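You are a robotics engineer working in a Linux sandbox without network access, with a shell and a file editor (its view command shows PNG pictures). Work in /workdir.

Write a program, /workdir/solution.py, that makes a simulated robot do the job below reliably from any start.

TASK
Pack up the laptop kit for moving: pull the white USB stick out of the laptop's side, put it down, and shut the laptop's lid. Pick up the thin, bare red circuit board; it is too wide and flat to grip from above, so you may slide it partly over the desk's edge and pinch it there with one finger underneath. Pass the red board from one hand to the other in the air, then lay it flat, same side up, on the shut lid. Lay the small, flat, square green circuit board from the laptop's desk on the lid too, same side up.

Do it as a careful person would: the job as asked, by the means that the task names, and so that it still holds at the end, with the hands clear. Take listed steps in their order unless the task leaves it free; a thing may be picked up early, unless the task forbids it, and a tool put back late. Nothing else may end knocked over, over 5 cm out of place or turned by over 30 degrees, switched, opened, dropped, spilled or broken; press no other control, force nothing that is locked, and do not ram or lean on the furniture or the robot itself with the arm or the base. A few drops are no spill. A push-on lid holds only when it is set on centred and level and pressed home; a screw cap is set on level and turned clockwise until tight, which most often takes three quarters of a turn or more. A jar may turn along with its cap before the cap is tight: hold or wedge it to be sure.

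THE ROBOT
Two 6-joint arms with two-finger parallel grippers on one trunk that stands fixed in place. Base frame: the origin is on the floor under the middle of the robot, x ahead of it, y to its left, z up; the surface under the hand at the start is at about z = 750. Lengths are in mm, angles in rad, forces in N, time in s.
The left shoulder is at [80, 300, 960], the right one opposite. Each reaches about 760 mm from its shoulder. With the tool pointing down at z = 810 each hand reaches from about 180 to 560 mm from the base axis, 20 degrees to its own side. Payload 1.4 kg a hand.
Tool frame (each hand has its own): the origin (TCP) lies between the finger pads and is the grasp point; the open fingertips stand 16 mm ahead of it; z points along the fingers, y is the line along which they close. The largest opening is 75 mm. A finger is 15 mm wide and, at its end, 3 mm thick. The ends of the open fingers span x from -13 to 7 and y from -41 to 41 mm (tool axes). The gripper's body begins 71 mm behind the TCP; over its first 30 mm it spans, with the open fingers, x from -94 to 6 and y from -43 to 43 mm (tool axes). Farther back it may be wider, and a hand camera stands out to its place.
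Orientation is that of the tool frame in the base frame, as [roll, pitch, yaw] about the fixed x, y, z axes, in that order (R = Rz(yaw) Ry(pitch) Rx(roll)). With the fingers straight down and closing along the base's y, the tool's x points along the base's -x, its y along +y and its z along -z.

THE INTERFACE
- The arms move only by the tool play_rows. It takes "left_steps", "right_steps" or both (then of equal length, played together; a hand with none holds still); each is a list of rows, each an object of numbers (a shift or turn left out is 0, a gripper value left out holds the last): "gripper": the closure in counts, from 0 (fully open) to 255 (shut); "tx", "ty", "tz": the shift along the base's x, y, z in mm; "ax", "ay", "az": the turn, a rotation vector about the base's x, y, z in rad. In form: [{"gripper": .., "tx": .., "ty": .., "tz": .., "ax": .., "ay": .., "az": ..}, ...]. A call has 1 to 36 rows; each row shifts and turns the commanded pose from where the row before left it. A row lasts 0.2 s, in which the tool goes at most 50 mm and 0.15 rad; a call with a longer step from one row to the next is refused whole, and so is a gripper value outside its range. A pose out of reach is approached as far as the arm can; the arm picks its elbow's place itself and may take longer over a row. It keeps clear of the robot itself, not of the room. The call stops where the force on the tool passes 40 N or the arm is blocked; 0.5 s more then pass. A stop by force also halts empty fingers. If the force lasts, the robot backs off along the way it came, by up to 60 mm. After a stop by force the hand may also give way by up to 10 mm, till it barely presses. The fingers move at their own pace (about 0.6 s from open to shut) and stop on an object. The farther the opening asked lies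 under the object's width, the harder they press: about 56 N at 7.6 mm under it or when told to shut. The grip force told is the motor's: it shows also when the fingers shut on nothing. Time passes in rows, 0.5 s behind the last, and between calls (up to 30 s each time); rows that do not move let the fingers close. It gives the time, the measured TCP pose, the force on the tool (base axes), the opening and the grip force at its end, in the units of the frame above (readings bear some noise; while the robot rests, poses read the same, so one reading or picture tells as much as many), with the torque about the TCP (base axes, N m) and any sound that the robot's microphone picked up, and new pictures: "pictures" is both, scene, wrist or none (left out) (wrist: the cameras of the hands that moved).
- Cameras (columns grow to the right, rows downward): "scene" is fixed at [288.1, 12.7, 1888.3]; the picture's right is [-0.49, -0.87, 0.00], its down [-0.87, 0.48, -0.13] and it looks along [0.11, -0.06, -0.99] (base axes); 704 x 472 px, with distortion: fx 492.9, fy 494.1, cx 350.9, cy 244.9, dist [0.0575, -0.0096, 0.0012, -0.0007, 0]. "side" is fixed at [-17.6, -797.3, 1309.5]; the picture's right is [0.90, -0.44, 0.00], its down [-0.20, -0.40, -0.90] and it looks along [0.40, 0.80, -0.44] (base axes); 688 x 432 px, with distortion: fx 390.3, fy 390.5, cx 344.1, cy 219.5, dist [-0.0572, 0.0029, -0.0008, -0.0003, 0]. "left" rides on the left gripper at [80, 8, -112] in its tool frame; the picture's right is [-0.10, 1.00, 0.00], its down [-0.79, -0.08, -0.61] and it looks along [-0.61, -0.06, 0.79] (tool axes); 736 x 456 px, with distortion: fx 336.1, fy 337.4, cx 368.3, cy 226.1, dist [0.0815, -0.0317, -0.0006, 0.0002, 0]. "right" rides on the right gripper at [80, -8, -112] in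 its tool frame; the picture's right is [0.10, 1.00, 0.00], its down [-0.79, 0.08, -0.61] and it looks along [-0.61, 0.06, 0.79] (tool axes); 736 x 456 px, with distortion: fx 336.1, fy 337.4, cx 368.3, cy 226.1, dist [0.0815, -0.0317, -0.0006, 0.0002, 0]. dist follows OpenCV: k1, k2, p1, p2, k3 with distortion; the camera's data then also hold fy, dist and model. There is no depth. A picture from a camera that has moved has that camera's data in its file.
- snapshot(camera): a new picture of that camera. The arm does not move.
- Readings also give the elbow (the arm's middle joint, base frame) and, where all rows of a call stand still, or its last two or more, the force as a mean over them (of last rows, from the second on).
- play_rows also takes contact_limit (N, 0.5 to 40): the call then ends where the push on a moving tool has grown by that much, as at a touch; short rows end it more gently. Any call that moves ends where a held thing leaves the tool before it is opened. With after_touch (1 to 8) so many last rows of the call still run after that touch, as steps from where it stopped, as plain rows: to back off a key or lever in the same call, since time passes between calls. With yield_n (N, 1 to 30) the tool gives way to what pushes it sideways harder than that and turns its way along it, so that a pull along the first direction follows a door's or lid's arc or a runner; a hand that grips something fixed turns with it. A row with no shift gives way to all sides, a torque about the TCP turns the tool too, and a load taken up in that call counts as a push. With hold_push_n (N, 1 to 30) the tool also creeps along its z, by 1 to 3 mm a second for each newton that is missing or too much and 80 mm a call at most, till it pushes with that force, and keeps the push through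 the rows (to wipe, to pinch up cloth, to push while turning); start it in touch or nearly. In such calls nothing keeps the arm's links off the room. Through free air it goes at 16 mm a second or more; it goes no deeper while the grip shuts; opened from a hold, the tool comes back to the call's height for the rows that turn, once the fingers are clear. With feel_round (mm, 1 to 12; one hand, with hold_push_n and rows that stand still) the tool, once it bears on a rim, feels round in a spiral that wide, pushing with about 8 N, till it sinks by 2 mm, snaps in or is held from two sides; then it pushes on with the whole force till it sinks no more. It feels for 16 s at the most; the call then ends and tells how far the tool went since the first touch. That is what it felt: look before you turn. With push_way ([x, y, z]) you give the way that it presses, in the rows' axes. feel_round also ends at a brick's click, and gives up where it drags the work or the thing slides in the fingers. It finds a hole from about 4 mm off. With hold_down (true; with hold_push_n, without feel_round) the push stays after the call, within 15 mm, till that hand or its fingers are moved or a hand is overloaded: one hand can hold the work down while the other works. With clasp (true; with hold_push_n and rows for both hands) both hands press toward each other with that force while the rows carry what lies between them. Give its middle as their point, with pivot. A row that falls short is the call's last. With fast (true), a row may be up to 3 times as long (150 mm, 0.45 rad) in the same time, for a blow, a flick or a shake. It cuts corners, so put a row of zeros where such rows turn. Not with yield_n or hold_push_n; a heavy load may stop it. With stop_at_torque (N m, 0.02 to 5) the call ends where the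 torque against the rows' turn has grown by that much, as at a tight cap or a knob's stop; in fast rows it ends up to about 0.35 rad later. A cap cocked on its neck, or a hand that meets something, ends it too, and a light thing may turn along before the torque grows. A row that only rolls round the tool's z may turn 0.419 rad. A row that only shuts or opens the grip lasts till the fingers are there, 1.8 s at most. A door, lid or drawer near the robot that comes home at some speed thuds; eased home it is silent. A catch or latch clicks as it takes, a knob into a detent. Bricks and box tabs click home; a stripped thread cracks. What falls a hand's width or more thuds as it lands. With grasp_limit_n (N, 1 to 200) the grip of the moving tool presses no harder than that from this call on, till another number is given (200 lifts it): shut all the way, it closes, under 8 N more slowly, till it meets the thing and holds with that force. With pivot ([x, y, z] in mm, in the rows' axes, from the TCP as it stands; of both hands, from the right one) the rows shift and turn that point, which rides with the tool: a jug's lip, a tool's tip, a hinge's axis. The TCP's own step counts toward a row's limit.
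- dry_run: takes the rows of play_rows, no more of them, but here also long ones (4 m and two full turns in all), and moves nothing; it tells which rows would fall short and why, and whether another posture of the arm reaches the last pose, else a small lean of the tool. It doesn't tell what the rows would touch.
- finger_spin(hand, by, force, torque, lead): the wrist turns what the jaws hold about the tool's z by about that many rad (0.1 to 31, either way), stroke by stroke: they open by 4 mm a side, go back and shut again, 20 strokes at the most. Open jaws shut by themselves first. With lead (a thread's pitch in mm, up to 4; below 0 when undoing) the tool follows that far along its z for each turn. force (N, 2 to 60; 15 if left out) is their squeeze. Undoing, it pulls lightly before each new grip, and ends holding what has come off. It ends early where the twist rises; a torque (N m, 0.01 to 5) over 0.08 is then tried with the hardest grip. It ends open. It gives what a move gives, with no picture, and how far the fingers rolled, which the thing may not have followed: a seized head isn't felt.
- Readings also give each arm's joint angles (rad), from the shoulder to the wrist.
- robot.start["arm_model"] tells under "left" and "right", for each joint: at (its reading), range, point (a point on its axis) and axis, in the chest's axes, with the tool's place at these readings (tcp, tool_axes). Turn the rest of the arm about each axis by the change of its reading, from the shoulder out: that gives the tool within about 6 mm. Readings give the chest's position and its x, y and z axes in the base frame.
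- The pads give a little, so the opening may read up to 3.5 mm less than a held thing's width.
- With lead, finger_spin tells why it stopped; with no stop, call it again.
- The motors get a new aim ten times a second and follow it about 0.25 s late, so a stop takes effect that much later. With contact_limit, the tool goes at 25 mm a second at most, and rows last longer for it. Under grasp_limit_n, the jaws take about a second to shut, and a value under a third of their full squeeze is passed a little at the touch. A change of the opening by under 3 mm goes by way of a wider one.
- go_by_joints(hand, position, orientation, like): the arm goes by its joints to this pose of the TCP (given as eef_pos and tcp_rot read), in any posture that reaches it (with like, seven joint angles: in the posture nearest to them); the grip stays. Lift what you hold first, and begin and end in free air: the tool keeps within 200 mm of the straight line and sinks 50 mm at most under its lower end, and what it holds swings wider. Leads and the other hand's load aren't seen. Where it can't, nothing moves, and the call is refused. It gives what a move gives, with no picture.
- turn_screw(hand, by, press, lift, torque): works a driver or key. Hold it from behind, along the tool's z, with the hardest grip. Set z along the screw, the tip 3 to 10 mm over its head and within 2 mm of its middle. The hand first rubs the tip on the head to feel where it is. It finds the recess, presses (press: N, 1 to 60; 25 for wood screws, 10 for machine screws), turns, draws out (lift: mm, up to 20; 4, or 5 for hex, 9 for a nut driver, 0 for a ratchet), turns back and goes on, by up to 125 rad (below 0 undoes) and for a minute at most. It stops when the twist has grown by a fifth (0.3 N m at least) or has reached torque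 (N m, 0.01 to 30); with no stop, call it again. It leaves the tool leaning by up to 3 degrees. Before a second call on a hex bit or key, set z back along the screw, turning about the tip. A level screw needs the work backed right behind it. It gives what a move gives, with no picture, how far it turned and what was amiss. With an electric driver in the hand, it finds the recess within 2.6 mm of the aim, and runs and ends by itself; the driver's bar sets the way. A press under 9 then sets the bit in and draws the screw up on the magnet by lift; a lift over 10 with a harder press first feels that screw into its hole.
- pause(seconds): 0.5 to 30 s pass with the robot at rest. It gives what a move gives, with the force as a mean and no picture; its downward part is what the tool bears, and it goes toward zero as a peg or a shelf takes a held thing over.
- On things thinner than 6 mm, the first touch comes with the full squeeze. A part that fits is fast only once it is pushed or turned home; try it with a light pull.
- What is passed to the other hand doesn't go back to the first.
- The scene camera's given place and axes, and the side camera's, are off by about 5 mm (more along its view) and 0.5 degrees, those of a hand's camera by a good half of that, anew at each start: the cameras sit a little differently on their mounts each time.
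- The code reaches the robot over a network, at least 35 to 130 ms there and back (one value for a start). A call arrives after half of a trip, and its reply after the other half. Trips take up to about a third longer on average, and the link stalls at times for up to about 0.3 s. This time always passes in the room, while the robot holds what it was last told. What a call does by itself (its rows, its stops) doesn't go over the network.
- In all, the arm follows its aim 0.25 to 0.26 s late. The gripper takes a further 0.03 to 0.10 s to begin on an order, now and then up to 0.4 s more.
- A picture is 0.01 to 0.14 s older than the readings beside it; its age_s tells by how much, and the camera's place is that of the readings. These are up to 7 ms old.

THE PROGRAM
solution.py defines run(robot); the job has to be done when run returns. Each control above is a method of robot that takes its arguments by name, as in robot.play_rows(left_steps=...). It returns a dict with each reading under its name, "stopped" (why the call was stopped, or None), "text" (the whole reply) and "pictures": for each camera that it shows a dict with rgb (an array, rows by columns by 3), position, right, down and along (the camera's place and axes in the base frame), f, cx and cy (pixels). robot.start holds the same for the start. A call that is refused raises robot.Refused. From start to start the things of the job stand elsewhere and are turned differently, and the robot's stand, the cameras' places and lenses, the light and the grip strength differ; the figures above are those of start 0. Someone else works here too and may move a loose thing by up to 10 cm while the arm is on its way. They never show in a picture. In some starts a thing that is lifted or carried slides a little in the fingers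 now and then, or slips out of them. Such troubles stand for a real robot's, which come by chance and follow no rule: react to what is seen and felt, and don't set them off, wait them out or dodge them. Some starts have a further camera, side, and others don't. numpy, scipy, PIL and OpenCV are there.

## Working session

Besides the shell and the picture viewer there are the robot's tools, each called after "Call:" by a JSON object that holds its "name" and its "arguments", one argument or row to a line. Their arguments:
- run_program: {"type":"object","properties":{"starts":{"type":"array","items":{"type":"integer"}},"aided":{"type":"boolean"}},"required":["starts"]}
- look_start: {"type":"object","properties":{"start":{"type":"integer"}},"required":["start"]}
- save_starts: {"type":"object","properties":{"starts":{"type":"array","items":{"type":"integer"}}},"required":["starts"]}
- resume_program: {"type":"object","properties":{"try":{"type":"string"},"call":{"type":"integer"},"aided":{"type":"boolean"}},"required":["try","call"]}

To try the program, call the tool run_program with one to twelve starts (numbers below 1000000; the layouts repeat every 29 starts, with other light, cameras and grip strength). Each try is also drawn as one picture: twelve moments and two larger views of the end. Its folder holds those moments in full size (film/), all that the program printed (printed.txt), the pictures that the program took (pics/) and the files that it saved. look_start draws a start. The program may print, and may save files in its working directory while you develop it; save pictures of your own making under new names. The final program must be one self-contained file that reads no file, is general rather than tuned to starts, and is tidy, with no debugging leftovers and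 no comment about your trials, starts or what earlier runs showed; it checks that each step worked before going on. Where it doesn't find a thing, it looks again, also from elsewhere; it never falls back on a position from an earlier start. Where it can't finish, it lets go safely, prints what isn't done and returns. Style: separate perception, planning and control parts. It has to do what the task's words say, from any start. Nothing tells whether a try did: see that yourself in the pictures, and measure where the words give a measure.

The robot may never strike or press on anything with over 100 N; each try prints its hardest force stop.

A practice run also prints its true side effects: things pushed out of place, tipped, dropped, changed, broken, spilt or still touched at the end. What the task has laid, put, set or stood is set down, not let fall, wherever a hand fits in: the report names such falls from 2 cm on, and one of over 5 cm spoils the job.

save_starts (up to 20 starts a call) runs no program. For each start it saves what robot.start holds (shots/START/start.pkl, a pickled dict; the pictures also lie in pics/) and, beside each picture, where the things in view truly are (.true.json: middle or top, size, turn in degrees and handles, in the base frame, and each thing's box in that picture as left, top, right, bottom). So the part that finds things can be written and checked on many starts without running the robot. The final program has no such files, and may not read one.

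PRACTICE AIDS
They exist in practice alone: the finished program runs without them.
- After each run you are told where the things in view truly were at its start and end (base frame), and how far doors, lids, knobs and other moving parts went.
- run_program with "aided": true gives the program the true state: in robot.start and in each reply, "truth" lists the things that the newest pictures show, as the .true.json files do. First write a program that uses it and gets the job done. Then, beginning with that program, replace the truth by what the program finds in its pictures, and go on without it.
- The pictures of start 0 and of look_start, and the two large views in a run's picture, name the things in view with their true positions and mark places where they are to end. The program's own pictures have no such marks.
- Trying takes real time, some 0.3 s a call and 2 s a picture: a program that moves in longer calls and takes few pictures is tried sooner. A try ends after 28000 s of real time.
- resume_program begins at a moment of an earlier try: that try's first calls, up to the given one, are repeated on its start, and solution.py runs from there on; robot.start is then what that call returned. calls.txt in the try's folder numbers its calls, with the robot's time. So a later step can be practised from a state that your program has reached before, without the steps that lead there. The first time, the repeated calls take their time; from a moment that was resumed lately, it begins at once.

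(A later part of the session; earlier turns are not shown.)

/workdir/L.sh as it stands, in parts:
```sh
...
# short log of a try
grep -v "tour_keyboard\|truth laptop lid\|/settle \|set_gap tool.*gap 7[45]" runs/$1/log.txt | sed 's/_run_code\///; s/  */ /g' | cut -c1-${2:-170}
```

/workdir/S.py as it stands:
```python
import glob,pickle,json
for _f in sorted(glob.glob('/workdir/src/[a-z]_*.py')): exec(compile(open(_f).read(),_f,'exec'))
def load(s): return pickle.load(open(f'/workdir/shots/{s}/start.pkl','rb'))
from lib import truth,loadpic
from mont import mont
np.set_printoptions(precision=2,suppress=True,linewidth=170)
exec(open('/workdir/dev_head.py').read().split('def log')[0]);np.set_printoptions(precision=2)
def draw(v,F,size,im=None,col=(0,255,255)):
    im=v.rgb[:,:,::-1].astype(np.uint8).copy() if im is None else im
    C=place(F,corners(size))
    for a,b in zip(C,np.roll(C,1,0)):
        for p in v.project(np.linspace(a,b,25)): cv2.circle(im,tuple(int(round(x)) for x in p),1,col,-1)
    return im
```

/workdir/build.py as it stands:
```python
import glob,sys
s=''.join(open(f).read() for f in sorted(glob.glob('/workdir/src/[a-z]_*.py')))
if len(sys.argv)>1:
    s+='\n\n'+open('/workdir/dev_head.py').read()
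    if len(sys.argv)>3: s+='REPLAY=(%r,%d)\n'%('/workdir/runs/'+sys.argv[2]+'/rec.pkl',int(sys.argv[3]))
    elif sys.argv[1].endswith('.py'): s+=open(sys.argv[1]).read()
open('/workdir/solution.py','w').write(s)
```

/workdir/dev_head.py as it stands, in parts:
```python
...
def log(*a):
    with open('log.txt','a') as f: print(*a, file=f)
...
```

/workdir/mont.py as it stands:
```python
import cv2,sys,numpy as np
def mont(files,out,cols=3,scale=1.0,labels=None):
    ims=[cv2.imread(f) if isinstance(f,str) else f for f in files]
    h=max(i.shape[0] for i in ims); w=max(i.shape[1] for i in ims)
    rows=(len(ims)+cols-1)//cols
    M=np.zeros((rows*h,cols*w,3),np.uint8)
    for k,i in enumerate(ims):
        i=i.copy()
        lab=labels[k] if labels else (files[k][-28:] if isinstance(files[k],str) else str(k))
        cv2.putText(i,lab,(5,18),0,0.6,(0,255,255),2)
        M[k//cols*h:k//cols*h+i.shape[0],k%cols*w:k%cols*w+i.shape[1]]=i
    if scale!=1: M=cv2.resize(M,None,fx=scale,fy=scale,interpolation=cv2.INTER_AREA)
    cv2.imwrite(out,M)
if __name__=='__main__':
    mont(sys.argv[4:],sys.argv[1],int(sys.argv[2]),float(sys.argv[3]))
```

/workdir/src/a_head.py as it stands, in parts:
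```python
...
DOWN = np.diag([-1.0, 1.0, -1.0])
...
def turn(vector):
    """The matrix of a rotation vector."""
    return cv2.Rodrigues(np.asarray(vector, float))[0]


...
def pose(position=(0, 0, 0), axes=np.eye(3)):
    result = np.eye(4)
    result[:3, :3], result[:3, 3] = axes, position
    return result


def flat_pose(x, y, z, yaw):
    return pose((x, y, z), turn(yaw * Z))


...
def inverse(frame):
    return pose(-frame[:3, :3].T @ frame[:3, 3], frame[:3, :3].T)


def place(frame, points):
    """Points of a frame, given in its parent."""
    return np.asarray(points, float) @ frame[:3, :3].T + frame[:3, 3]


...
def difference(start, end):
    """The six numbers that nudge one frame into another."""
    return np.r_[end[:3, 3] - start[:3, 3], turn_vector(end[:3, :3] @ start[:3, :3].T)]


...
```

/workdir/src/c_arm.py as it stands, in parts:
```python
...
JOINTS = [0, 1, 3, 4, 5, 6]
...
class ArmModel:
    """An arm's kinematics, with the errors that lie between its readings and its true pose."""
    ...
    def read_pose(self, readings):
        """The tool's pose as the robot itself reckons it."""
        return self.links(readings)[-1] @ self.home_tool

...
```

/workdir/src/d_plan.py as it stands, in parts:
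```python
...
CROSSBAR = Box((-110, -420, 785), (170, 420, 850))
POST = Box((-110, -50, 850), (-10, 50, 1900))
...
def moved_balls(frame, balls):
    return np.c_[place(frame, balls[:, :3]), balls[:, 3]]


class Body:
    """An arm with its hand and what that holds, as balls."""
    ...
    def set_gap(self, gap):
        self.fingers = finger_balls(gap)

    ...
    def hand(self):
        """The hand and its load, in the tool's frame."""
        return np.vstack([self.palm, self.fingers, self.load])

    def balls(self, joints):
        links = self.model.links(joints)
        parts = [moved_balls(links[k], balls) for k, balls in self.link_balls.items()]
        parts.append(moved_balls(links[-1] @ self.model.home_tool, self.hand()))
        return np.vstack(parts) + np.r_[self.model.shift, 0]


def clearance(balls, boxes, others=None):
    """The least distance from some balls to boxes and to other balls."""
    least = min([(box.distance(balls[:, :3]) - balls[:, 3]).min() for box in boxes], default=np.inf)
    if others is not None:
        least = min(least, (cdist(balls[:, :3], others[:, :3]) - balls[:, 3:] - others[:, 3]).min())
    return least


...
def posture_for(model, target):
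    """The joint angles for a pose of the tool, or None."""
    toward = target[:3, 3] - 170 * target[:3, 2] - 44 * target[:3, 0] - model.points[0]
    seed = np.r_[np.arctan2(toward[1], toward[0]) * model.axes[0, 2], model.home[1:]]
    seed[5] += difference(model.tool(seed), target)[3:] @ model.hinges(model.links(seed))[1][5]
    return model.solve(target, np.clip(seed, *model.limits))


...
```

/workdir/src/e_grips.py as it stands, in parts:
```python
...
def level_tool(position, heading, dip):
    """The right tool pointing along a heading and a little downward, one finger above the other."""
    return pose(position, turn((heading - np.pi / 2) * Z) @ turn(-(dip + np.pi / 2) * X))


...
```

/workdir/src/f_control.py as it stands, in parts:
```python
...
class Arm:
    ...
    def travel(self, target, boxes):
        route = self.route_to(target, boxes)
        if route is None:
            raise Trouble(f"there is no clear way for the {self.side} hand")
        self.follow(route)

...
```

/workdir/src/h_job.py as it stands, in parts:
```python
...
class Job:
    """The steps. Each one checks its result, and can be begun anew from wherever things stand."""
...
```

```bash
cd /workdir && cat > t63.py <<'EOF'
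import pickle,glob,re
from S import *
np.set_printoptions(precision=0,suppress=True,linewidth=200)
out=[]
for f in sorted(glob.glob('runs/*/rec.pkl')):
    if not 13<int(f[5:8])<21: continue
    d=pickle.load(open(f,'rb'))
    B={s:Body(ArmModel(d['start'],s),s) for s in ('left','right')}
    least=(1e9,)
    for k,(n,kw,r) in enumerate(d['calls']):
        if isinstance(r,str) or 'right_joint angles' not in r or r['left_eef_pos'][1]>-50: continue
        bb={};T={}
        for s in B:
            b=B[s];b.set_gap(r[s+'_finger_gap']);q=np.array(r[s+'_joint angles'])[JOINTS]
            bb[s]=b.balls(q)-np.r_[b.model.shift,0];T[s]=b.model.read_pose(q)
        D=cdist(bb['left'][:,:3],bb['right'][:,:3])-bb['left'][:,3:]-bb['right'][:,3]
        i,j=np.unravel_index(D.argmin(),D.shape)
        if D.min()<least[0]: least=(round(float(D.min()),1),k+1,place(inverse(T['left']),bb['left'][i,:3]),place(inverse(T['right']),bb['right'][j,:3]))
    out.append((least,f))
out.sort(key=lambda a:a[0][0])
for l,f in out[:12]: print(f,l)
print([l[0] for l,f in out])
EOF
OMP_NUM_THREADS=1 python3 t63.py; for s in 1005 1010; do echo == $s; grep "find_board.*\[\|truth bare\|truth control\|!!!" runs/020_start$s/log.txt | sed 's/  */ /g' | cut -c1-150 | grep -B7 -A3 '!!!'; done
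```

```text
runs/020_start1007/rec.pkl (1.0, 123, array([-33.,  44., -12.]), array([  6., -28., -26.]))
runs/014_start8/rec.pkl (1.1, 126, array([  6., -36.,  13.]), array([  6.,  -4., -26.]))
runs/019_start208/rec.pkl (1.4, 132, array([  6., -39.,  13.]), array([  6.,  -4., -26.]))
runs/015_start10/rec.pkl (1.8, 126, array([-18.,  36.,   2.]), array([  6., -20., -40.]))
runs/014_start18/rec.pkl (3.0, 128, array([-33.,  36., -12.]), array([  5., -28., -26.]))
runs/020_start1010/rec.pkl (3.3, 152, array([-33.,  36., -12.]), array([  6., -28., -26.]))
runs/017_start16/rec.pkl (3.6, 125, array([-33.,  44., -12.]), array([  6., -32., -40.]))
runs/014_start5/rec.pkl (3.9, 115, array([  5., -40.,   2.]), array([  6., -17., -26.]))
runs/018_start82/rec.pkl (4.1, 120, array([-33.,  36., -12.]), array([  6., -28., -26.]))
runs/020_start1002/rec.pkl (4.2, 130, array([-33.,  36., -12.]), array([  5., -28., -26.]))
runs/020_start1004/rec.pkl (4.4, 124, array([-33.,  44., -12.]), array([  5., -33., -40.]))
runs/018_start79/rec.pkl (4.8, 137, array([-18.,  40.,   2.]), array([  6., -16., -26.]))
[1.0, 1.1, 1.4, 1.8, 3.0, 3.3, 3.6, 3.9, 4.1, 4.2, 4.4, 4.8, 5.6, 7.1, 7.2, 8.0, 8.1, 8.9, 10.1, 10.4, 11.3, 11.5, 11.7, 11.7, 12.3, 13.4, 15.4, 16.9, 17.4, 17.6, 20.2, 20.3, 21.4, 21.6, 22.3, 22.4, 22.8, 23.8, 25.4, 26.8, 29.3, 30.1, 32.7, 33.7, 34.0, 34.6, 34.7, 38.4, 41.8, 47.5, 1000000000.0, 1000000000.0, 1000000000.0, 1000000000.0, 1000000000.0]
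== 1005
 truth bare circuit board [440.0, 84.0, 785.0] -177.0 0 
 truth control board [377.0, -515.0, 755.0] 0.0 0 
 find_board green z755 [ 377.2 -514.9 754.6] yaw 0.2 tilt 0.0 [23 18 24 24] (0.1s)
 truth bare circuit board [440.0, 84.0, 785.0] -177.0 0 
 truth control board [377.0, -515.0, 755.0] 0.0 0 
 truth bare circuit board [440.0, 84.0, 785.0] -177.0 0 
 truth control board [311.0, -560.0, 755.0] 0.0 0 
!!! TROUBLE the green board is not where it should be
 truth bare circuit board [440.0, 84.0, 785.0] -177.0 0 
 truth control board [311.0, -560.0, 755.0] 0.0 0 
 find_board red z788 [433.3 72.5 787.6] yaw 2.8 tilt 0.1 [11 3 24 24] (0.1s)
== 1010
 truth control board [315.0, -397.0, 755.0] 18.0 0 
 find_board green z755 [ 314.3 -398.6 755.2] yaw 18.0 tilt 0.0 [24 24 24 24] (0.1s)
 truth bare circuit board [274.0, -256.0, 753.0] 11.0 0 
 truth control board [386.0, -381.0, 755.0] 0.0 0 
 find_board green z755 [ 385.8 -382.5 755.1] yaw -0.1 tilt 0.1 [24 24 24 23] (0.1s)
 truth bare circuit board [308.0, -312.0, 753.0] 11.0 0 
 truth control board [386.0, -381.0, 755.0] 0.0 0 
!!! TROUBLE the red board is not where it should be
 truth bare circuit board [308.0, -312.0, 753.0] 11.0 0 
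 truth control board [386.0, -381.0, 755.0] 0.0 0 
 find_board red z755 [ 306.2 -313.6 755. ] yaw 10.7 tilt 0.0 [24 0 17 24] (0.1s)
```

```bash
cd /workdir && cat > x9.py <<'EOF'

def _run(robot):
    job=Job(robot);R=job.right;L=job.left
    T=level_tool((300,-150,880),np.radians(105),np.radians(25))
    R.set_gap(5);R.travel(T,[CROSSBAR,POST])
    TR=R.model.read_pose(R.readings)
    here=L.model.read_pose(L.readings)
    res=[]
    for back in (0,20,40,60,80):
        for dx in (0,30,-40):
            P=place(TR,(dx,0,-back))+37*Y
            A=turn(-0.45*X)@DOWN
            ps=[pose((300,100,980),DOWN),pose(P+120*Z,A)]+[pose(P+(120-5*k)*Z,A) for k in range(1,31)]
            rows=[dict(zip(("tx","ty","tz","ax","ay","az"),difference(a,b).tolist())) for a,b in zip([here]+ps,ps)]
            t=robot.dry_run(left_steps=rows)['text']
            rb=moved_balls(TR,R.body.hand())
            cl=[clearance(moved_balls(p,L.body.hand()),[],rb) for p in ps]
            log(back,dx,'first row with model clearance<3:',next((k+1 for k,c in enumerate(cl) if c<3),None),t[t.find('(row'):][:110] if '(row' in t else t[:60])
EOF
python3 build.py x9.py
```

```text
(no output)
```

Call:
{"name": "run_program", "arguments": {
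  "starts": [1009],
  "aided": true
}}

```text
start 1009: the program crashed; ended at 5 s after 2 calls; force stops 0; side effects: none; picture: runs/023_start1009/film.png
truly, at the start (base frame, mm): white usb stick middle [436.0, 249.0, 761.0], turned 3.0 degrees; laptop lid middle [611.0, 48.0, 890.0], turned to 109.0 degrees (shut 0.0, open 109.0); bare circuit board middle [348.0, -338.0, 753.0], turned 90.0 degrees; laptop middle [444.0, 27.0, 761.0], turned 3.0 degrees; control board middle [255.0, -290.0, 755.0], turned 92.0 degrees; mouse receiver middle [398.0, 228.0, 761.0], turned 3.0 degrees; programmer lead middle [490.0, -266.0, 753.0]; phone lead middle [333.0, 391.0, 758.0]; laptop charging plug middle [521.0, 234.0, 761.0], turned 3.0 degrees; upload key middle [524.0, 201.0, 773.0], slid to -0.0 (shut 0.0, open 1.0); mouse middle [540.0, -385.0, 769.0], turned 0.0 degrees; phone lead plug middle [499.0, 475.0, 843.0], turned -28.0 degrees; phone charger middle [499.0, 475.0, 806.0], turned -28.0 degrees; phone lead connector middle [575.0, 298.0, 753.0], turned -59.0 degrees; plain power strip middle [542.0, 451.0, 764.0], turned -28.0 degrees; chip programmer middle [585.0, -226.0, 756.0], turned -24.0 degrees
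truly, at the end (base frame, mm): white usb stick middle [436.0, 249.0, 761.0], turned 3.0 degrees; laptop lid middle [611.0, 48.0, 890.0], turned to 109.0 degrees (shut 0.0, open 109.0); bare circuit board middle [348.0, -338.0, 753.0], turned 90.0 degrees; laptop middle [444.0, 27.0, 761.0], turned 3.0 degrees; control board middle [255.0, -290.0, 755.0], turned 92.0 degrees; mouse receiver middle [398.0, 228.0, 761.0], turned 3.0 degrees; programmer lead middle [490.0, -266.0, 753.0]; phone lead middle [333.0, 391.0, 758.0]; laptop charging plug middle [521.0, 234.0, 761.0], turned 3.0 degrees; upload key middle [524.0, 201.0, 773.0], slid to -0.0 (shut 0.0, open 1.0); mouse middle [540.0, -385.0, 769.0], turned 0.0 degrees; phone lead plug middle [499.0, 475.0, 843.0], turned -28.0 degrees; phone charger middle [499.0, 475.0, 806.0], turned -28.0 degrees; phone lead connector middle [575.0, 298.0, 753.0], turned -59.0 degrees; mouse wheel middle [571.0, -385.0, 773.0], turned to 0.0 degrees (shut 0.0, open 360.0); plain power strip middle [542.0, 451.0, 764.0], turned -28.0 degrees
truly, parts that move: laptop lid turns from 0 (shut) to 109 (open) degrees: 109 at the start, 109 to 109 on the way, 109 at the end; upload key slides from 0 (shut) to 1 (open) mm: -0 at the start, -0 to -0 on the way, -0 at the end; mouse wheel turns from 0 (shut) to 360 (open) degrees: 0 at the start, 0 to 0 on the way, 0 at the end
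Traceback (most recent call last):
  File "solution.py", line 1787, in run
    try: _run(r)
         ~~~~^^^
  File "solution.py", line 1794, in _run
    R.set_gap(5);R.travel(T,[CROSSBAR,POST])
                 ~~~~~~~~^^^^^^^^^^^^^^^^^^^
  File "solution.py", line 1269, in travel
    raise Trouble(f"there is no clear way for the {self.side} hand")
<run_path>.Trouble: there is no clear way for the right hand
```

```bash
cd /workdir && cut -c1-200 runs/023_start1009/log.txt
```

```text
#1 t4 r _run_module_as_main/_run_code/set_gap tool [ 398.1 -302.8  885. ] miss [0.  0.7 0. ] F [-0.9 -0.5 -0.7] gap 4.3  
cpu 0.430256456
```

```bash
cd /workdir && sed -i 's/T=level_tool((300,-150,880),np.radians(105),np.radians(25))/T=level_tool((310,-240,830),np.radians(105),np.radians(30))/' x9.py && python3 build.py x9.py
```

```text
(no output)
```

Call:
{"name": "run_program", "arguments": {
  "starts": [1009],
  "aided": true
}}

```text
start 1009: the program crashed; ended at 5 s after 2 calls; force stops 0; side effects: none; picture: runs/024_start1009/film.png
truly, at the start (base frame, mm): white usb stick middle [436.0, 249.0, 761.0], turned 3.0 degrees; laptop lid middle [611.0, 48.0, 890.0], turned to 109.0 degrees (shut 0.0, open 109.0); bare circuit board middle [348.0, -338.0, 753.0], turned 90.0 degrees; laptop middle [444.0, 27.0, 761.0], turned 3.0 degrees; control board middle [255.0, -290.0, 755.0], turned 92.0 degrees; mouse receiver middle [398.0, 228.0, 761.0], turned 3.0 degrees; programmer lead middle [490.0, -266.0, 753.0]; phone lead middle [333.0, 391.0, 758.0]; laptop charging plug middle [521.0, 234.0, 761.0], turned 3.0 degrees; upload key middle [524.0, 201.0, 773.0], slid to -0.0 (shut 0.0, open 1.0); mouse middle [540.0, -385.0, 769.0],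 turned 0.0 degrees; phone lead plug middle [499.0, 475.0, 843.0], turned -28.0 degrees; phone charger middle [499.0, 475.0, 806.0], turned -28.0 degrees; phone lead connector middle [575.0, 298.0, 753.0], turned -59.0 degrees; plain power strip middle [542.0, 451.0, 764.0], turned -28.0 degrees; chip programmer middle [585.0, -226.0, 756.0], turned -24.0 degrees
truly, at the end (base frame, mm): white usb stick middle [436.0, 249.0, 761.0], turned 3.0 degrees; laptop lid middle [611.0, 48.0, 890.0], turned to 109.0 degrees (shut 0.0, open 109.0); bare circuit board middle [348.0, -338.0, 753.0], turned 90.0 degrees; laptop middle [444.0, 27.0, 761.0], turned 3.0 degrees; control board middle [255.0, -290.0, 755.0], turned 92.0 degrees; mouse receiver middle [398.0, 228.0, 761.0], turned 3.0 degrees; programmer lead middle [490.0, -266.0, 753.0]; phone lead middle [333.0, 391.0, 758.0]; laptop charging plug middle [521.0, 234.0, 761.0], turned 3.0 degrees; upload key middle [524.0, 201.0, 773.0], slid to -0.0 (shut 0.0, open 1.0); mouse middle [540.0, -385.0, 769.0], turned 0.0 degrees; phone lead plug middle [499.0, 475.0, 843.0], turned -28.0 degrees; phone charger middle [499.0, 475.0, 806.0], turned -28.0 degrees; phone lead connector middle [575.0, 298.0, 753.0], turned -59.0 degrees; mouse wheel middle [571.0, -385.0, 773.0], turned to 0.0 degrees (shut 0.0, open 360.0); plain power strip middle [542.0, 451.0, 764.0], turned -28.0 degrees
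truly, parts that move: laptop lid turns from 0 (shut) to 109 (open) degrees: 109 at the start, 109 to 109 on the way, 109 at the end; upload key slides from 0 (shut) to 1 (open) mm: -0 at the start, -0 to -0 on the way, -0 at the end; mouse wheel turns from 0 (shut) to 360 (open) degrees: 0 at the start, 0 to 0 on the way, 0 at the end
Traceback (most recent call last):
  File "solution.py", line 1787, in run
    try: _run(r)
         ~~~~^^^
  File "solution.py", line 1794, in _run
    R.set_gap(5);R.travel(T,[CROSSBAR,POST])
                 ~~~~~~~~^^^^^^^^^^^^^^^^^^^
  File "solution.py", line 1269, in travel
    raise Trouble(f"there is no clear way for the {self.side} hand")
<run_path>.Trouble: there is no clear way for the right hand
```

```bash
cd /workdir && cut -c1-200 runs/024_start1009/log.txt
```

```text
#1 t4 r _run_module_as_main/_run_code/set_gap tool [ 398.1 -302.8  885. ] miss [0.  0.7 0. ] F [-0.9 -0.5 -0.7] gap 4.3  
cpu 0.348492997
```

```bash
cd /workdir && cat > t64.py <<'EOF'
import pickle
from S import *
np.set_printoptions(precision=2,suppress=True,linewidth=200)
d=pickle.load(open('runs/020_start1009/rec.pkl','rb'))
m=ArmModel(d['start'],'right');b=Body(m,'right')
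for p in ((310,-240,830),(300,-250,810),(295,-313,801),(305,-270,805)):
  for h,dp,r in ((105,30,0),(105,25,-12),(100,33,-24),(88,33,-34),(90,45,0)):
    T=level_tool(p,np.radians(h),np.radians(dp))@flat_pose(0,0,0,np.radians(r))
    q=posture_for(m,T);print(p,h,dp,r,q,None if q is None else clearance(b.balls(q),[CROSSBAR]))
EOF
python3 t64.py
```

```text
(310, -240, 830) 105 30 0 None None
(310, -240, 830) 105 25 -12 [-0.39  0.75  2.12  1.19  0.77  1.87] 61.545999610601385
(310, -240, 830) 100 33 -24 [-0.38  0.61  2.25  0.97  0.78  1.87] 48.30053201754691
(310, -240, 830) 88 33 -34 [-0.42  0.53  2.41  0.73  0.68  1.91] 31.773528860523257
(310, -240, 830) 90 45 0 None None
(300, -250, 810) 105 30 0 None None
(300, -250, 810) 105 25 -12 [-0.44  0.82  2.13  1.14  0.81  1.83] 45.7294614500365
(300, -250, 810) 100 33 -24 [-0.44  0.68  2.26  0.93  0.81  1.81] 31.787196969166608
(300, -250, 810) 88 33 -34 [-0.48  0.62  2.41  0.7   0.71  1.83] 18.493070132441062
(300, -250, 810) 90 45 0 None None
(295, -313, 801) 105 30 0 [-0.63  0.81  2.04  1.22  0.99  1.96] 47.003986637481624
(295, -313, 801) 105 25 -12 [-0.65  0.93  1.96  1.29  0.98  1.68] 37.95137095127306
(295, -313, 801) 100 33 -24 [-0.65  0.8   2.08  1.1   0.97  1.61] 26.115111643765857
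(295, -313, 801) 88 33 -34 [-0.72  0.76  2.21  0.94  0.86  1.57] 13.507241958554118
(295, -313, 801) 90 45 0 None None
(305, -270, 805) 105 30 0 None None
(305, -270, 805) 105 25 -12 [-0.5   0.87  2.05  1.2   0.85  1.78] 48.6646817714553
(305, -270, 805) 100 33 -24 [-0.5   0.74  2.18  0.99  0.86  1.75] 36.35511195850826
(305, -270, 805) 88 33 -34 [-0.55  0.68  2.33  0.78  0.75  1.75] 23.497859244681365
(305, -270, 805) 90 45 0 None None
```

```bash
cd /workdir && sed -i 's/T=level_tool((310,-240,830),np.radians(105),np.radians(30))/T=level_tool((310,-240,830),np.radians(105),np.radians(25))@flat_pose(0,0,0,np.radians(-12))/' x9.py && python3 build.py x9.py
```

```text
(no output)
```

Call:
{"name": "run_program", "arguments": {
  "starts": [1009],
  "aided": true
}}

```text
start 1009: the program ran to its end; ended at 12 s after 18 calls; force stops 0; side effects: none; picture: runs/025_start1009/film.png
truly, at the start (base frame, mm): white usb stick middle [436.0, 249.0, 761.0], turned 3.0 degrees; laptop lid middle [611.0, 48.0, 890.0], turned to 109.0 degrees (shut 0.0, open 109.0); bare circuit board middle [348.0, -338.0, 753.0], turned 90.0 degrees; laptop middle [444.0, 27.0, 761.0], turned 3.0 degrees; control board middle [255.0, -290.0, 755.0], turned 92.0 degrees; mouse receiver middle [398.0, 228.0, 761.0], turned 3.0 degrees; programmer lead middle [490.0, -266.0, 753.0]; phone lead middle [333.0, 391.0, 758.0]; laptop charging plug middle [521.0, 234.0, 761.0], turned 3.0 degrees; upload key middle [524.0, 201.0, 773.0], slid to -0.0 (shut 0.0, open 1.0); mouse middle [540.0, -385.0, 769.0], turned 0.0 degrees; phone lead plug middle [499.0, 475.0, 843.0], turned -28.0 degrees; phone charger middle [499.0, 475.0, 806.0], turned -28.0 degrees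; phone lead connector middle [575.0, 298.0, 753.0], turned -59.0 degrees; plain power strip middle [542.0, 451.0, 764.0], turned -28.0 degrees; chip programmer middle [585.0, -226.0, 756.0], turned -24.0 degrees
truly, at the end (base frame, mm): white usb stick middle [436.0, 249.0, 761.0], turned 3.0 degrees; laptop lid middle [611.0, 48.0, 890.0], turned to 109.0 degrees (shut 0.0, open 109.0); bare circuit board middle [348.0, -338.0, 753.0], turned 90.0 degrees; laptop middle [444.0, 27.0, 761.0], turned 3.0 degrees; control board middle [255.0, -290.0, 755.0], turned 92.0 degrees; mouse receiver middle [398.0, 228.0, 761.0], turned 3.0 degrees; phone lead middle [333.0, 391.0, 758.0]; laptop charging plug middle [521.0, 234.0, 761.0], turned 3.0 degrees; programmer lead middle [490.0, -266.0, 753.0]; upload key middle [524.0, 201.0, 773.0], slid to -0.0 (shut 0.0, open 1.0); phone lead plug middle [499.0, 475.0, 843.0], turned -28.0 degrees; phone charger middle [499.0, 475.0, 806.0], turned -28.0 degrees; phone lead connector middle [575.0, 298.0, 753.0], turned -59.0 degrees; plain power strip middle [542.0, 451.0, 764.0], turned -28.0 degrees; laptop charging lead middle [621.0, 336.0, 770.0]; laptop power key middle [543.0, -114.0, 773.0], slid to -0.0 (shut 0.0, open 1.0)
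truly, parts that move: laptop lid turns from 0 (shut) to 109 (open) degrees: 109 at the start, 109 to 109 on the way, 109 at the end; upload key slides from 0 (shut) to 1 (open) mm: -0 at the start, -0 to -0 on the way, -0 at the end; laptop power key slides from 0 (shut) to 1 (open) mm: -0 at the start, -0 to -0 on the way, -0 at the end
```

```bash
cd /workdir && cut -c1-200 runs/025_start1009/log.txt
```

```text
#1 t4 r _run_module_as_main/_run_code/set_gap tool [ 398.1 -302.8  885. ] miss [0.  0.7 0. ] F [-0.9 -0.5 -0.7] gap 4.3  
#3 t10 r _run_module_as_main/_run_code/travel tool [ 308.  -238.9  828.8] miss [ 2.  -1.1  1.2] F [-1.   2.6  3. ] gap 4.3  
0 0 first row with model clearance<3: 23 every row is in reach
0 30 first row with model clearance<3: None (row 2: the arm can't take that pose from this posture; short by 14.0 mm and 0.017 rad; another posture of the
0 -40 first row with model clearance<3: 23 every row is in reach
20 0 first row with model clearance<3: 25 (row 2: the arm can't take that pose from this posture; short by 35.0 mm and 0.052 rad; another posture of the
20 30 first row with model clearance<3: None (row 2: the arm can't take that pose from this posture; short by 55.0 mm and 0.087 rad; another posture of the
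20 -40 first row with model clearance<3: 21 (row 2: the arm can't take that pose from this posture; short by 11.0 mm and 0.017 rad; another posture of the
40 0 first row with model clearance<3: 24 (row 2: joint 4 at its end (1 is at the shoulder); short by 74.0 mm and 0.105 rad; another posture of the arm 
40 30 first row with model clearance<3: None (row 2: joint 4 at its end (1 is at the shoulder); short by 89.0 mm and 0.122 rad; another posture of the arm 
40 -40 first row with model clearance<3: 21 (row 2: the arm can't take that pose from this posture; short by 53.0 mm and 0.07 rad; another posture of the 
60 0 first row with model clearance<3: 18 (row 2: joint 4 at its end (1 is at the shoulder); short by 108.0 mm and 0.122 rad; no clear posture reaches t
60 30 first row with model clearance<3: None (row 2: joint 4 at its end (1 is at the shoulder); short by 125.0 mm and 0.157 rad; no clear posture reaches t
60 -40 first row with model clearance<3: 16 (row 2: the arm can't take that pose from this posture; short by 93.0 mm and 0.105 rad; no clear posture reach
80 0 first row with model clearance<3: 19 (row 2: joint 4 at its end (1 is at the shoulder); short by 141.0 mm and 0.157 rad; no clear posture reaches t
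80 30 first row with model clearance<3: 24 (row 2: joint 4 at its end (1 is at the shoulder); short by 158.0 mm and 0.192 rad; no clear posture reaches t
80 -40 first row with model clearance<3: 19 (row 2: joint 4 at its end (1 is at the shoulder); short by 126.0 mm and 0.14 rad; no clear posture reaches th
cpu 0.580977728
```

```bash
cd /workdir && cat S.py dry.py mc.py
```

```text
import glob,pickle,json
for _f in sorted(glob.glob('/workdir/src/[a-z]_*.py')): exec(compile(open(_f).read(),_f,'exec'))
def load(s): return pickle.load(open(f'/workdir/shots/{s}/start.pkl','rb'))
from lib import truth,loadpic
from mont import mont
np.set_printoptions(precision=2,suppress=True,linewidth=170)
exec(open('/workdir/dev_head.py').read().split('def log')[0]);np.set_printoptions(precision=2)
def draw(v,F,size,im=None,col=(0,255,255)):
    im=v.rgb[:,:,::-1].astype(np.uint8).copy() if im is None else im
    C=place(F,corners(size))
    for a,b in zip(C,np.roll(C,1,0)):
        for p in v.project(np.linspace(a,b,25)): cv2.circle(im,tuple(int(round(x)) for x in p),1,col,-1)
    return im
"""Runs the job against an ideal robot with true places, to find planning errors."""
import sys,time,traceback
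from S import *
import S
def dry(s,red=None,green=None,rng=None):
    st=load(s);T=truth(s)
    class R:
        start=st;Refused=KeyError
    job=Job(R());desk=job.desk;c=np.array(T['laptop']['centre'],float)
    world={}
    if rng is not None:
        for a in(job.left,job.right):
            e=rng.normal(0,.6,18)*ERROR_SPREAD;a.model.set_errors(e)
    for col,n,o in(('red','bare circuit board',red),('green','control board',green)):
        t=T[n];x,y,yaw=o or (*t['centre'][:2],t['yaw']);world[col]=flat_pose(x,y,754.6,np.radians(yaw))
    notes=[];rows=[0]
    def play(self,r,**o): self.readings=self.aim.copy();rows[0]+=len(r)
    def set_gap(self,g):
        self.gap=g;self.body.set_gap(g)
    def grip(self,name,w): self.set_gap(w-.5);self.held=(name,w)
    rel=Arm._release=getattr(Arm,'_release',Arm.release)
    def release(self,gap=75):
        if self.held and 'board' in self.held[0] and not self.partner.held:
            F=self.tool()@self.in_hand;world[self.held[0].split()[0]]=flat_pose(*F[:2,3],float(desk.support_under(F[:3,3]))+4.6,yaw_of(F))
        if self.held and 'stick' in self.held[0]: world['out']=45
        rel(self,gap)
    fol=Arm._follow=getattr(Arm,'_follow',Arm.follow)
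    worst={}
    def follow(self,path,*a,**k):
        name=[f.name for f in traceback.extract_stack()[:-1] if f.name not in('glide','travel')][-1]
        for q in path[::2]:
            b=self.body.balls(q)
            for key,v in(('bar',clearance(b,[CROSSBAR,POST])),('joint',joint_room(self.model,q)*100),('arm',clearance(b,[],self.partner.balls()) if not self.partner.held else 99)):
                if v<worst.get(key,(1e9,))[0]: worst[key]=(round(v),name)
        fol(self,path,*a,**k)
    Arm.play=play;Arm.set_gap=set_gap;Arm.grip=grip;Arm.release=release;Arm.fix_command=lambda s:None;Arm.follow=follow;Arm.look=lambda s:None
    L=job.lookout
    desk.keyboard=flat_pose(c[0]+10.6,c[1]+11.6,772.5,np.radians(3.48))
    def calibrate():
        for a in(job.left,job.right):
            n=len(L.tour_keyboard(a))
            if n<7: notes.append('views %d'%n)
    def fs():
        job.left.set_gap(75);job.left.travel(shifted(stick_grip(desk.at_port(10)),45*Z),desk.everything());return desk.at_port(world.get('out',0))@pose((0,-3,0))
    def survey(*a):
        job.right.set_gap(75)
        for x,y,h,l in DESK_VIEWS+FURTHER_VIEWS*(s%3==0): job.right.travel(pose((x,y,955),turn(h*Z)@turn(-l*Y)@DOWN),desk.everything())
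        desk.boards.update({k:world[k] for k in BOARD_SIZES});desk.edge=flat_pose(c[0]-229,-350,750,0)
        P=grid_points(np.arange(180,640,4.),np.arange(-660,-60,4.))+750*Z
        cov=Box(c+(36,-447,-20),c+(156,-377,20)).distance(P)<0
        lead=cdist(P.reshape(-1,3)[:,:2],np.linspace(c[:2]+(-23,-193),c[:2]+(75,-357),60)).min(1).reshape(P.shape[:2])<4
        for b in desk.board_boxes()+desk.laptop(): cov|=b.distance(P)<2
        desk.map_things(P,~cov&~lead,cov|lead)
    def check_board(arm,col,exp): desk.boards[col]=aligned(world[col],exp);return desk.boards[col]
    has=job.height_above_support;job.height_above_support=lambda a,t=None: 0 if t is None else has(a,t)
    L.still_there=lambda c:True;L.find_stick=fs;L.survey=survey;L.check_board=check_board;L.keyboard_shows=lambda:False
    class O: pass
    def fb(v,col,pl,*a): o=O();o.frame=pl;return o
    S.find_board=fb
    bo=globals().setdefault('_bo',best_of)
    def best(options,score,what):
        sc=[]
        def s2(o): sc.append(score(o));return sc[-1]
        try: return bo(options,s2,what)
        finally: notes.append('%s %.2g/%d'%(' '.join(w for w in what.split() if w not in('the','board')),max(sc),np.argmax(sc)))
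    S.best_of=best
    pt=globals().setdefault('_pt',plan_taking)
    tg=job.taking_grip
    def tg2(b):
        g=tg(b);notes.append('take %s q%d'%(job.right.load_frame()[:3,3].round(),g.quarters));return g
    job.taking_grip=tg2
    t=time.process_time()
    try:
        for f in(calibrate,job.unplug_stick,job.shut_lid,job.pass_red,lambda:job.lay_board(job.left,'red'),lambda:job.lay_board(job.right,'green'),job.finish): f()
        res='ok'
    except Trouble as e:
        res='FAIL %s @%s'%(e,'/'.join(f.name for f in traceback.extract_tb(sys.exc_info()[2])[1:]))
    if rng is None or res!='ok': print(s,red,green,res,'%.0fs'%(time.process_time()-t),rows[0],'; '.join(notes),worst,flush=True)
    return res
if __name__=='__main__':
    for s in map(int,sys.argv[1:]): dry(s)
from dry import *
def case(k):
    rng=np.random.default_rng(k);s=k%29;T=truth(s);c=np.array(T['laptop']['centre'],float)
    while 1:
        B={}
        mv=rng.integers(2)
        for i,(col,n) in enumerate((('red','bare circuit board'),('green','control board'))):
            x,y=T[n]['centre'][:2];yaw=T[n]['yaw']
            if i==mv: r=rng.uniform(40,100);a=rng.uniform(0,6.28);x+=r*np.cos(a);y+=r*np.sin(a);yaw+=rng.uniform(-25,25)
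            B[col]=(round(x),round(y),round(yaw))
        F={col:flat_pose(x,y,754.6,np.radians(w)) for col,(x,y,w) in B.items()}
        P={col:board_balls(col,f) for col,f in F.items()}
        obst=[Box(c+(36,-447,-20),c+(156,-377,20)),Box((-130,-180,-20),(130,200,20),flat_pose(*c,.061))]
        lead=np.c_[np.linspace(c[:2]+(-23,-193),c[:2]+(75,-357),30),np.full(30,753),np.full(30,3)]
        col=('red','green')[mv];o=('green','red')[mv]
        if clearance(P[col],obst+[board_box(o,F[o])],lead)>8 and clearance(P[o],[board_box(col,F[col])])>5 and P[col][:,0].min()>c[0]-229-8: break
    return dry(s,B['red'],B['green'],rng)
if __name__=='__main__':
    ks=range(int(sys.argv[1]),int(sys.argv[2])) if len(sys.argv)==3 else map(int,sys.argv[1].split(','))
    n=0
    for k in ks:
        if case(k)!='ok': print('   case',k,flush=True);n+=1
    print('failed',n)
```

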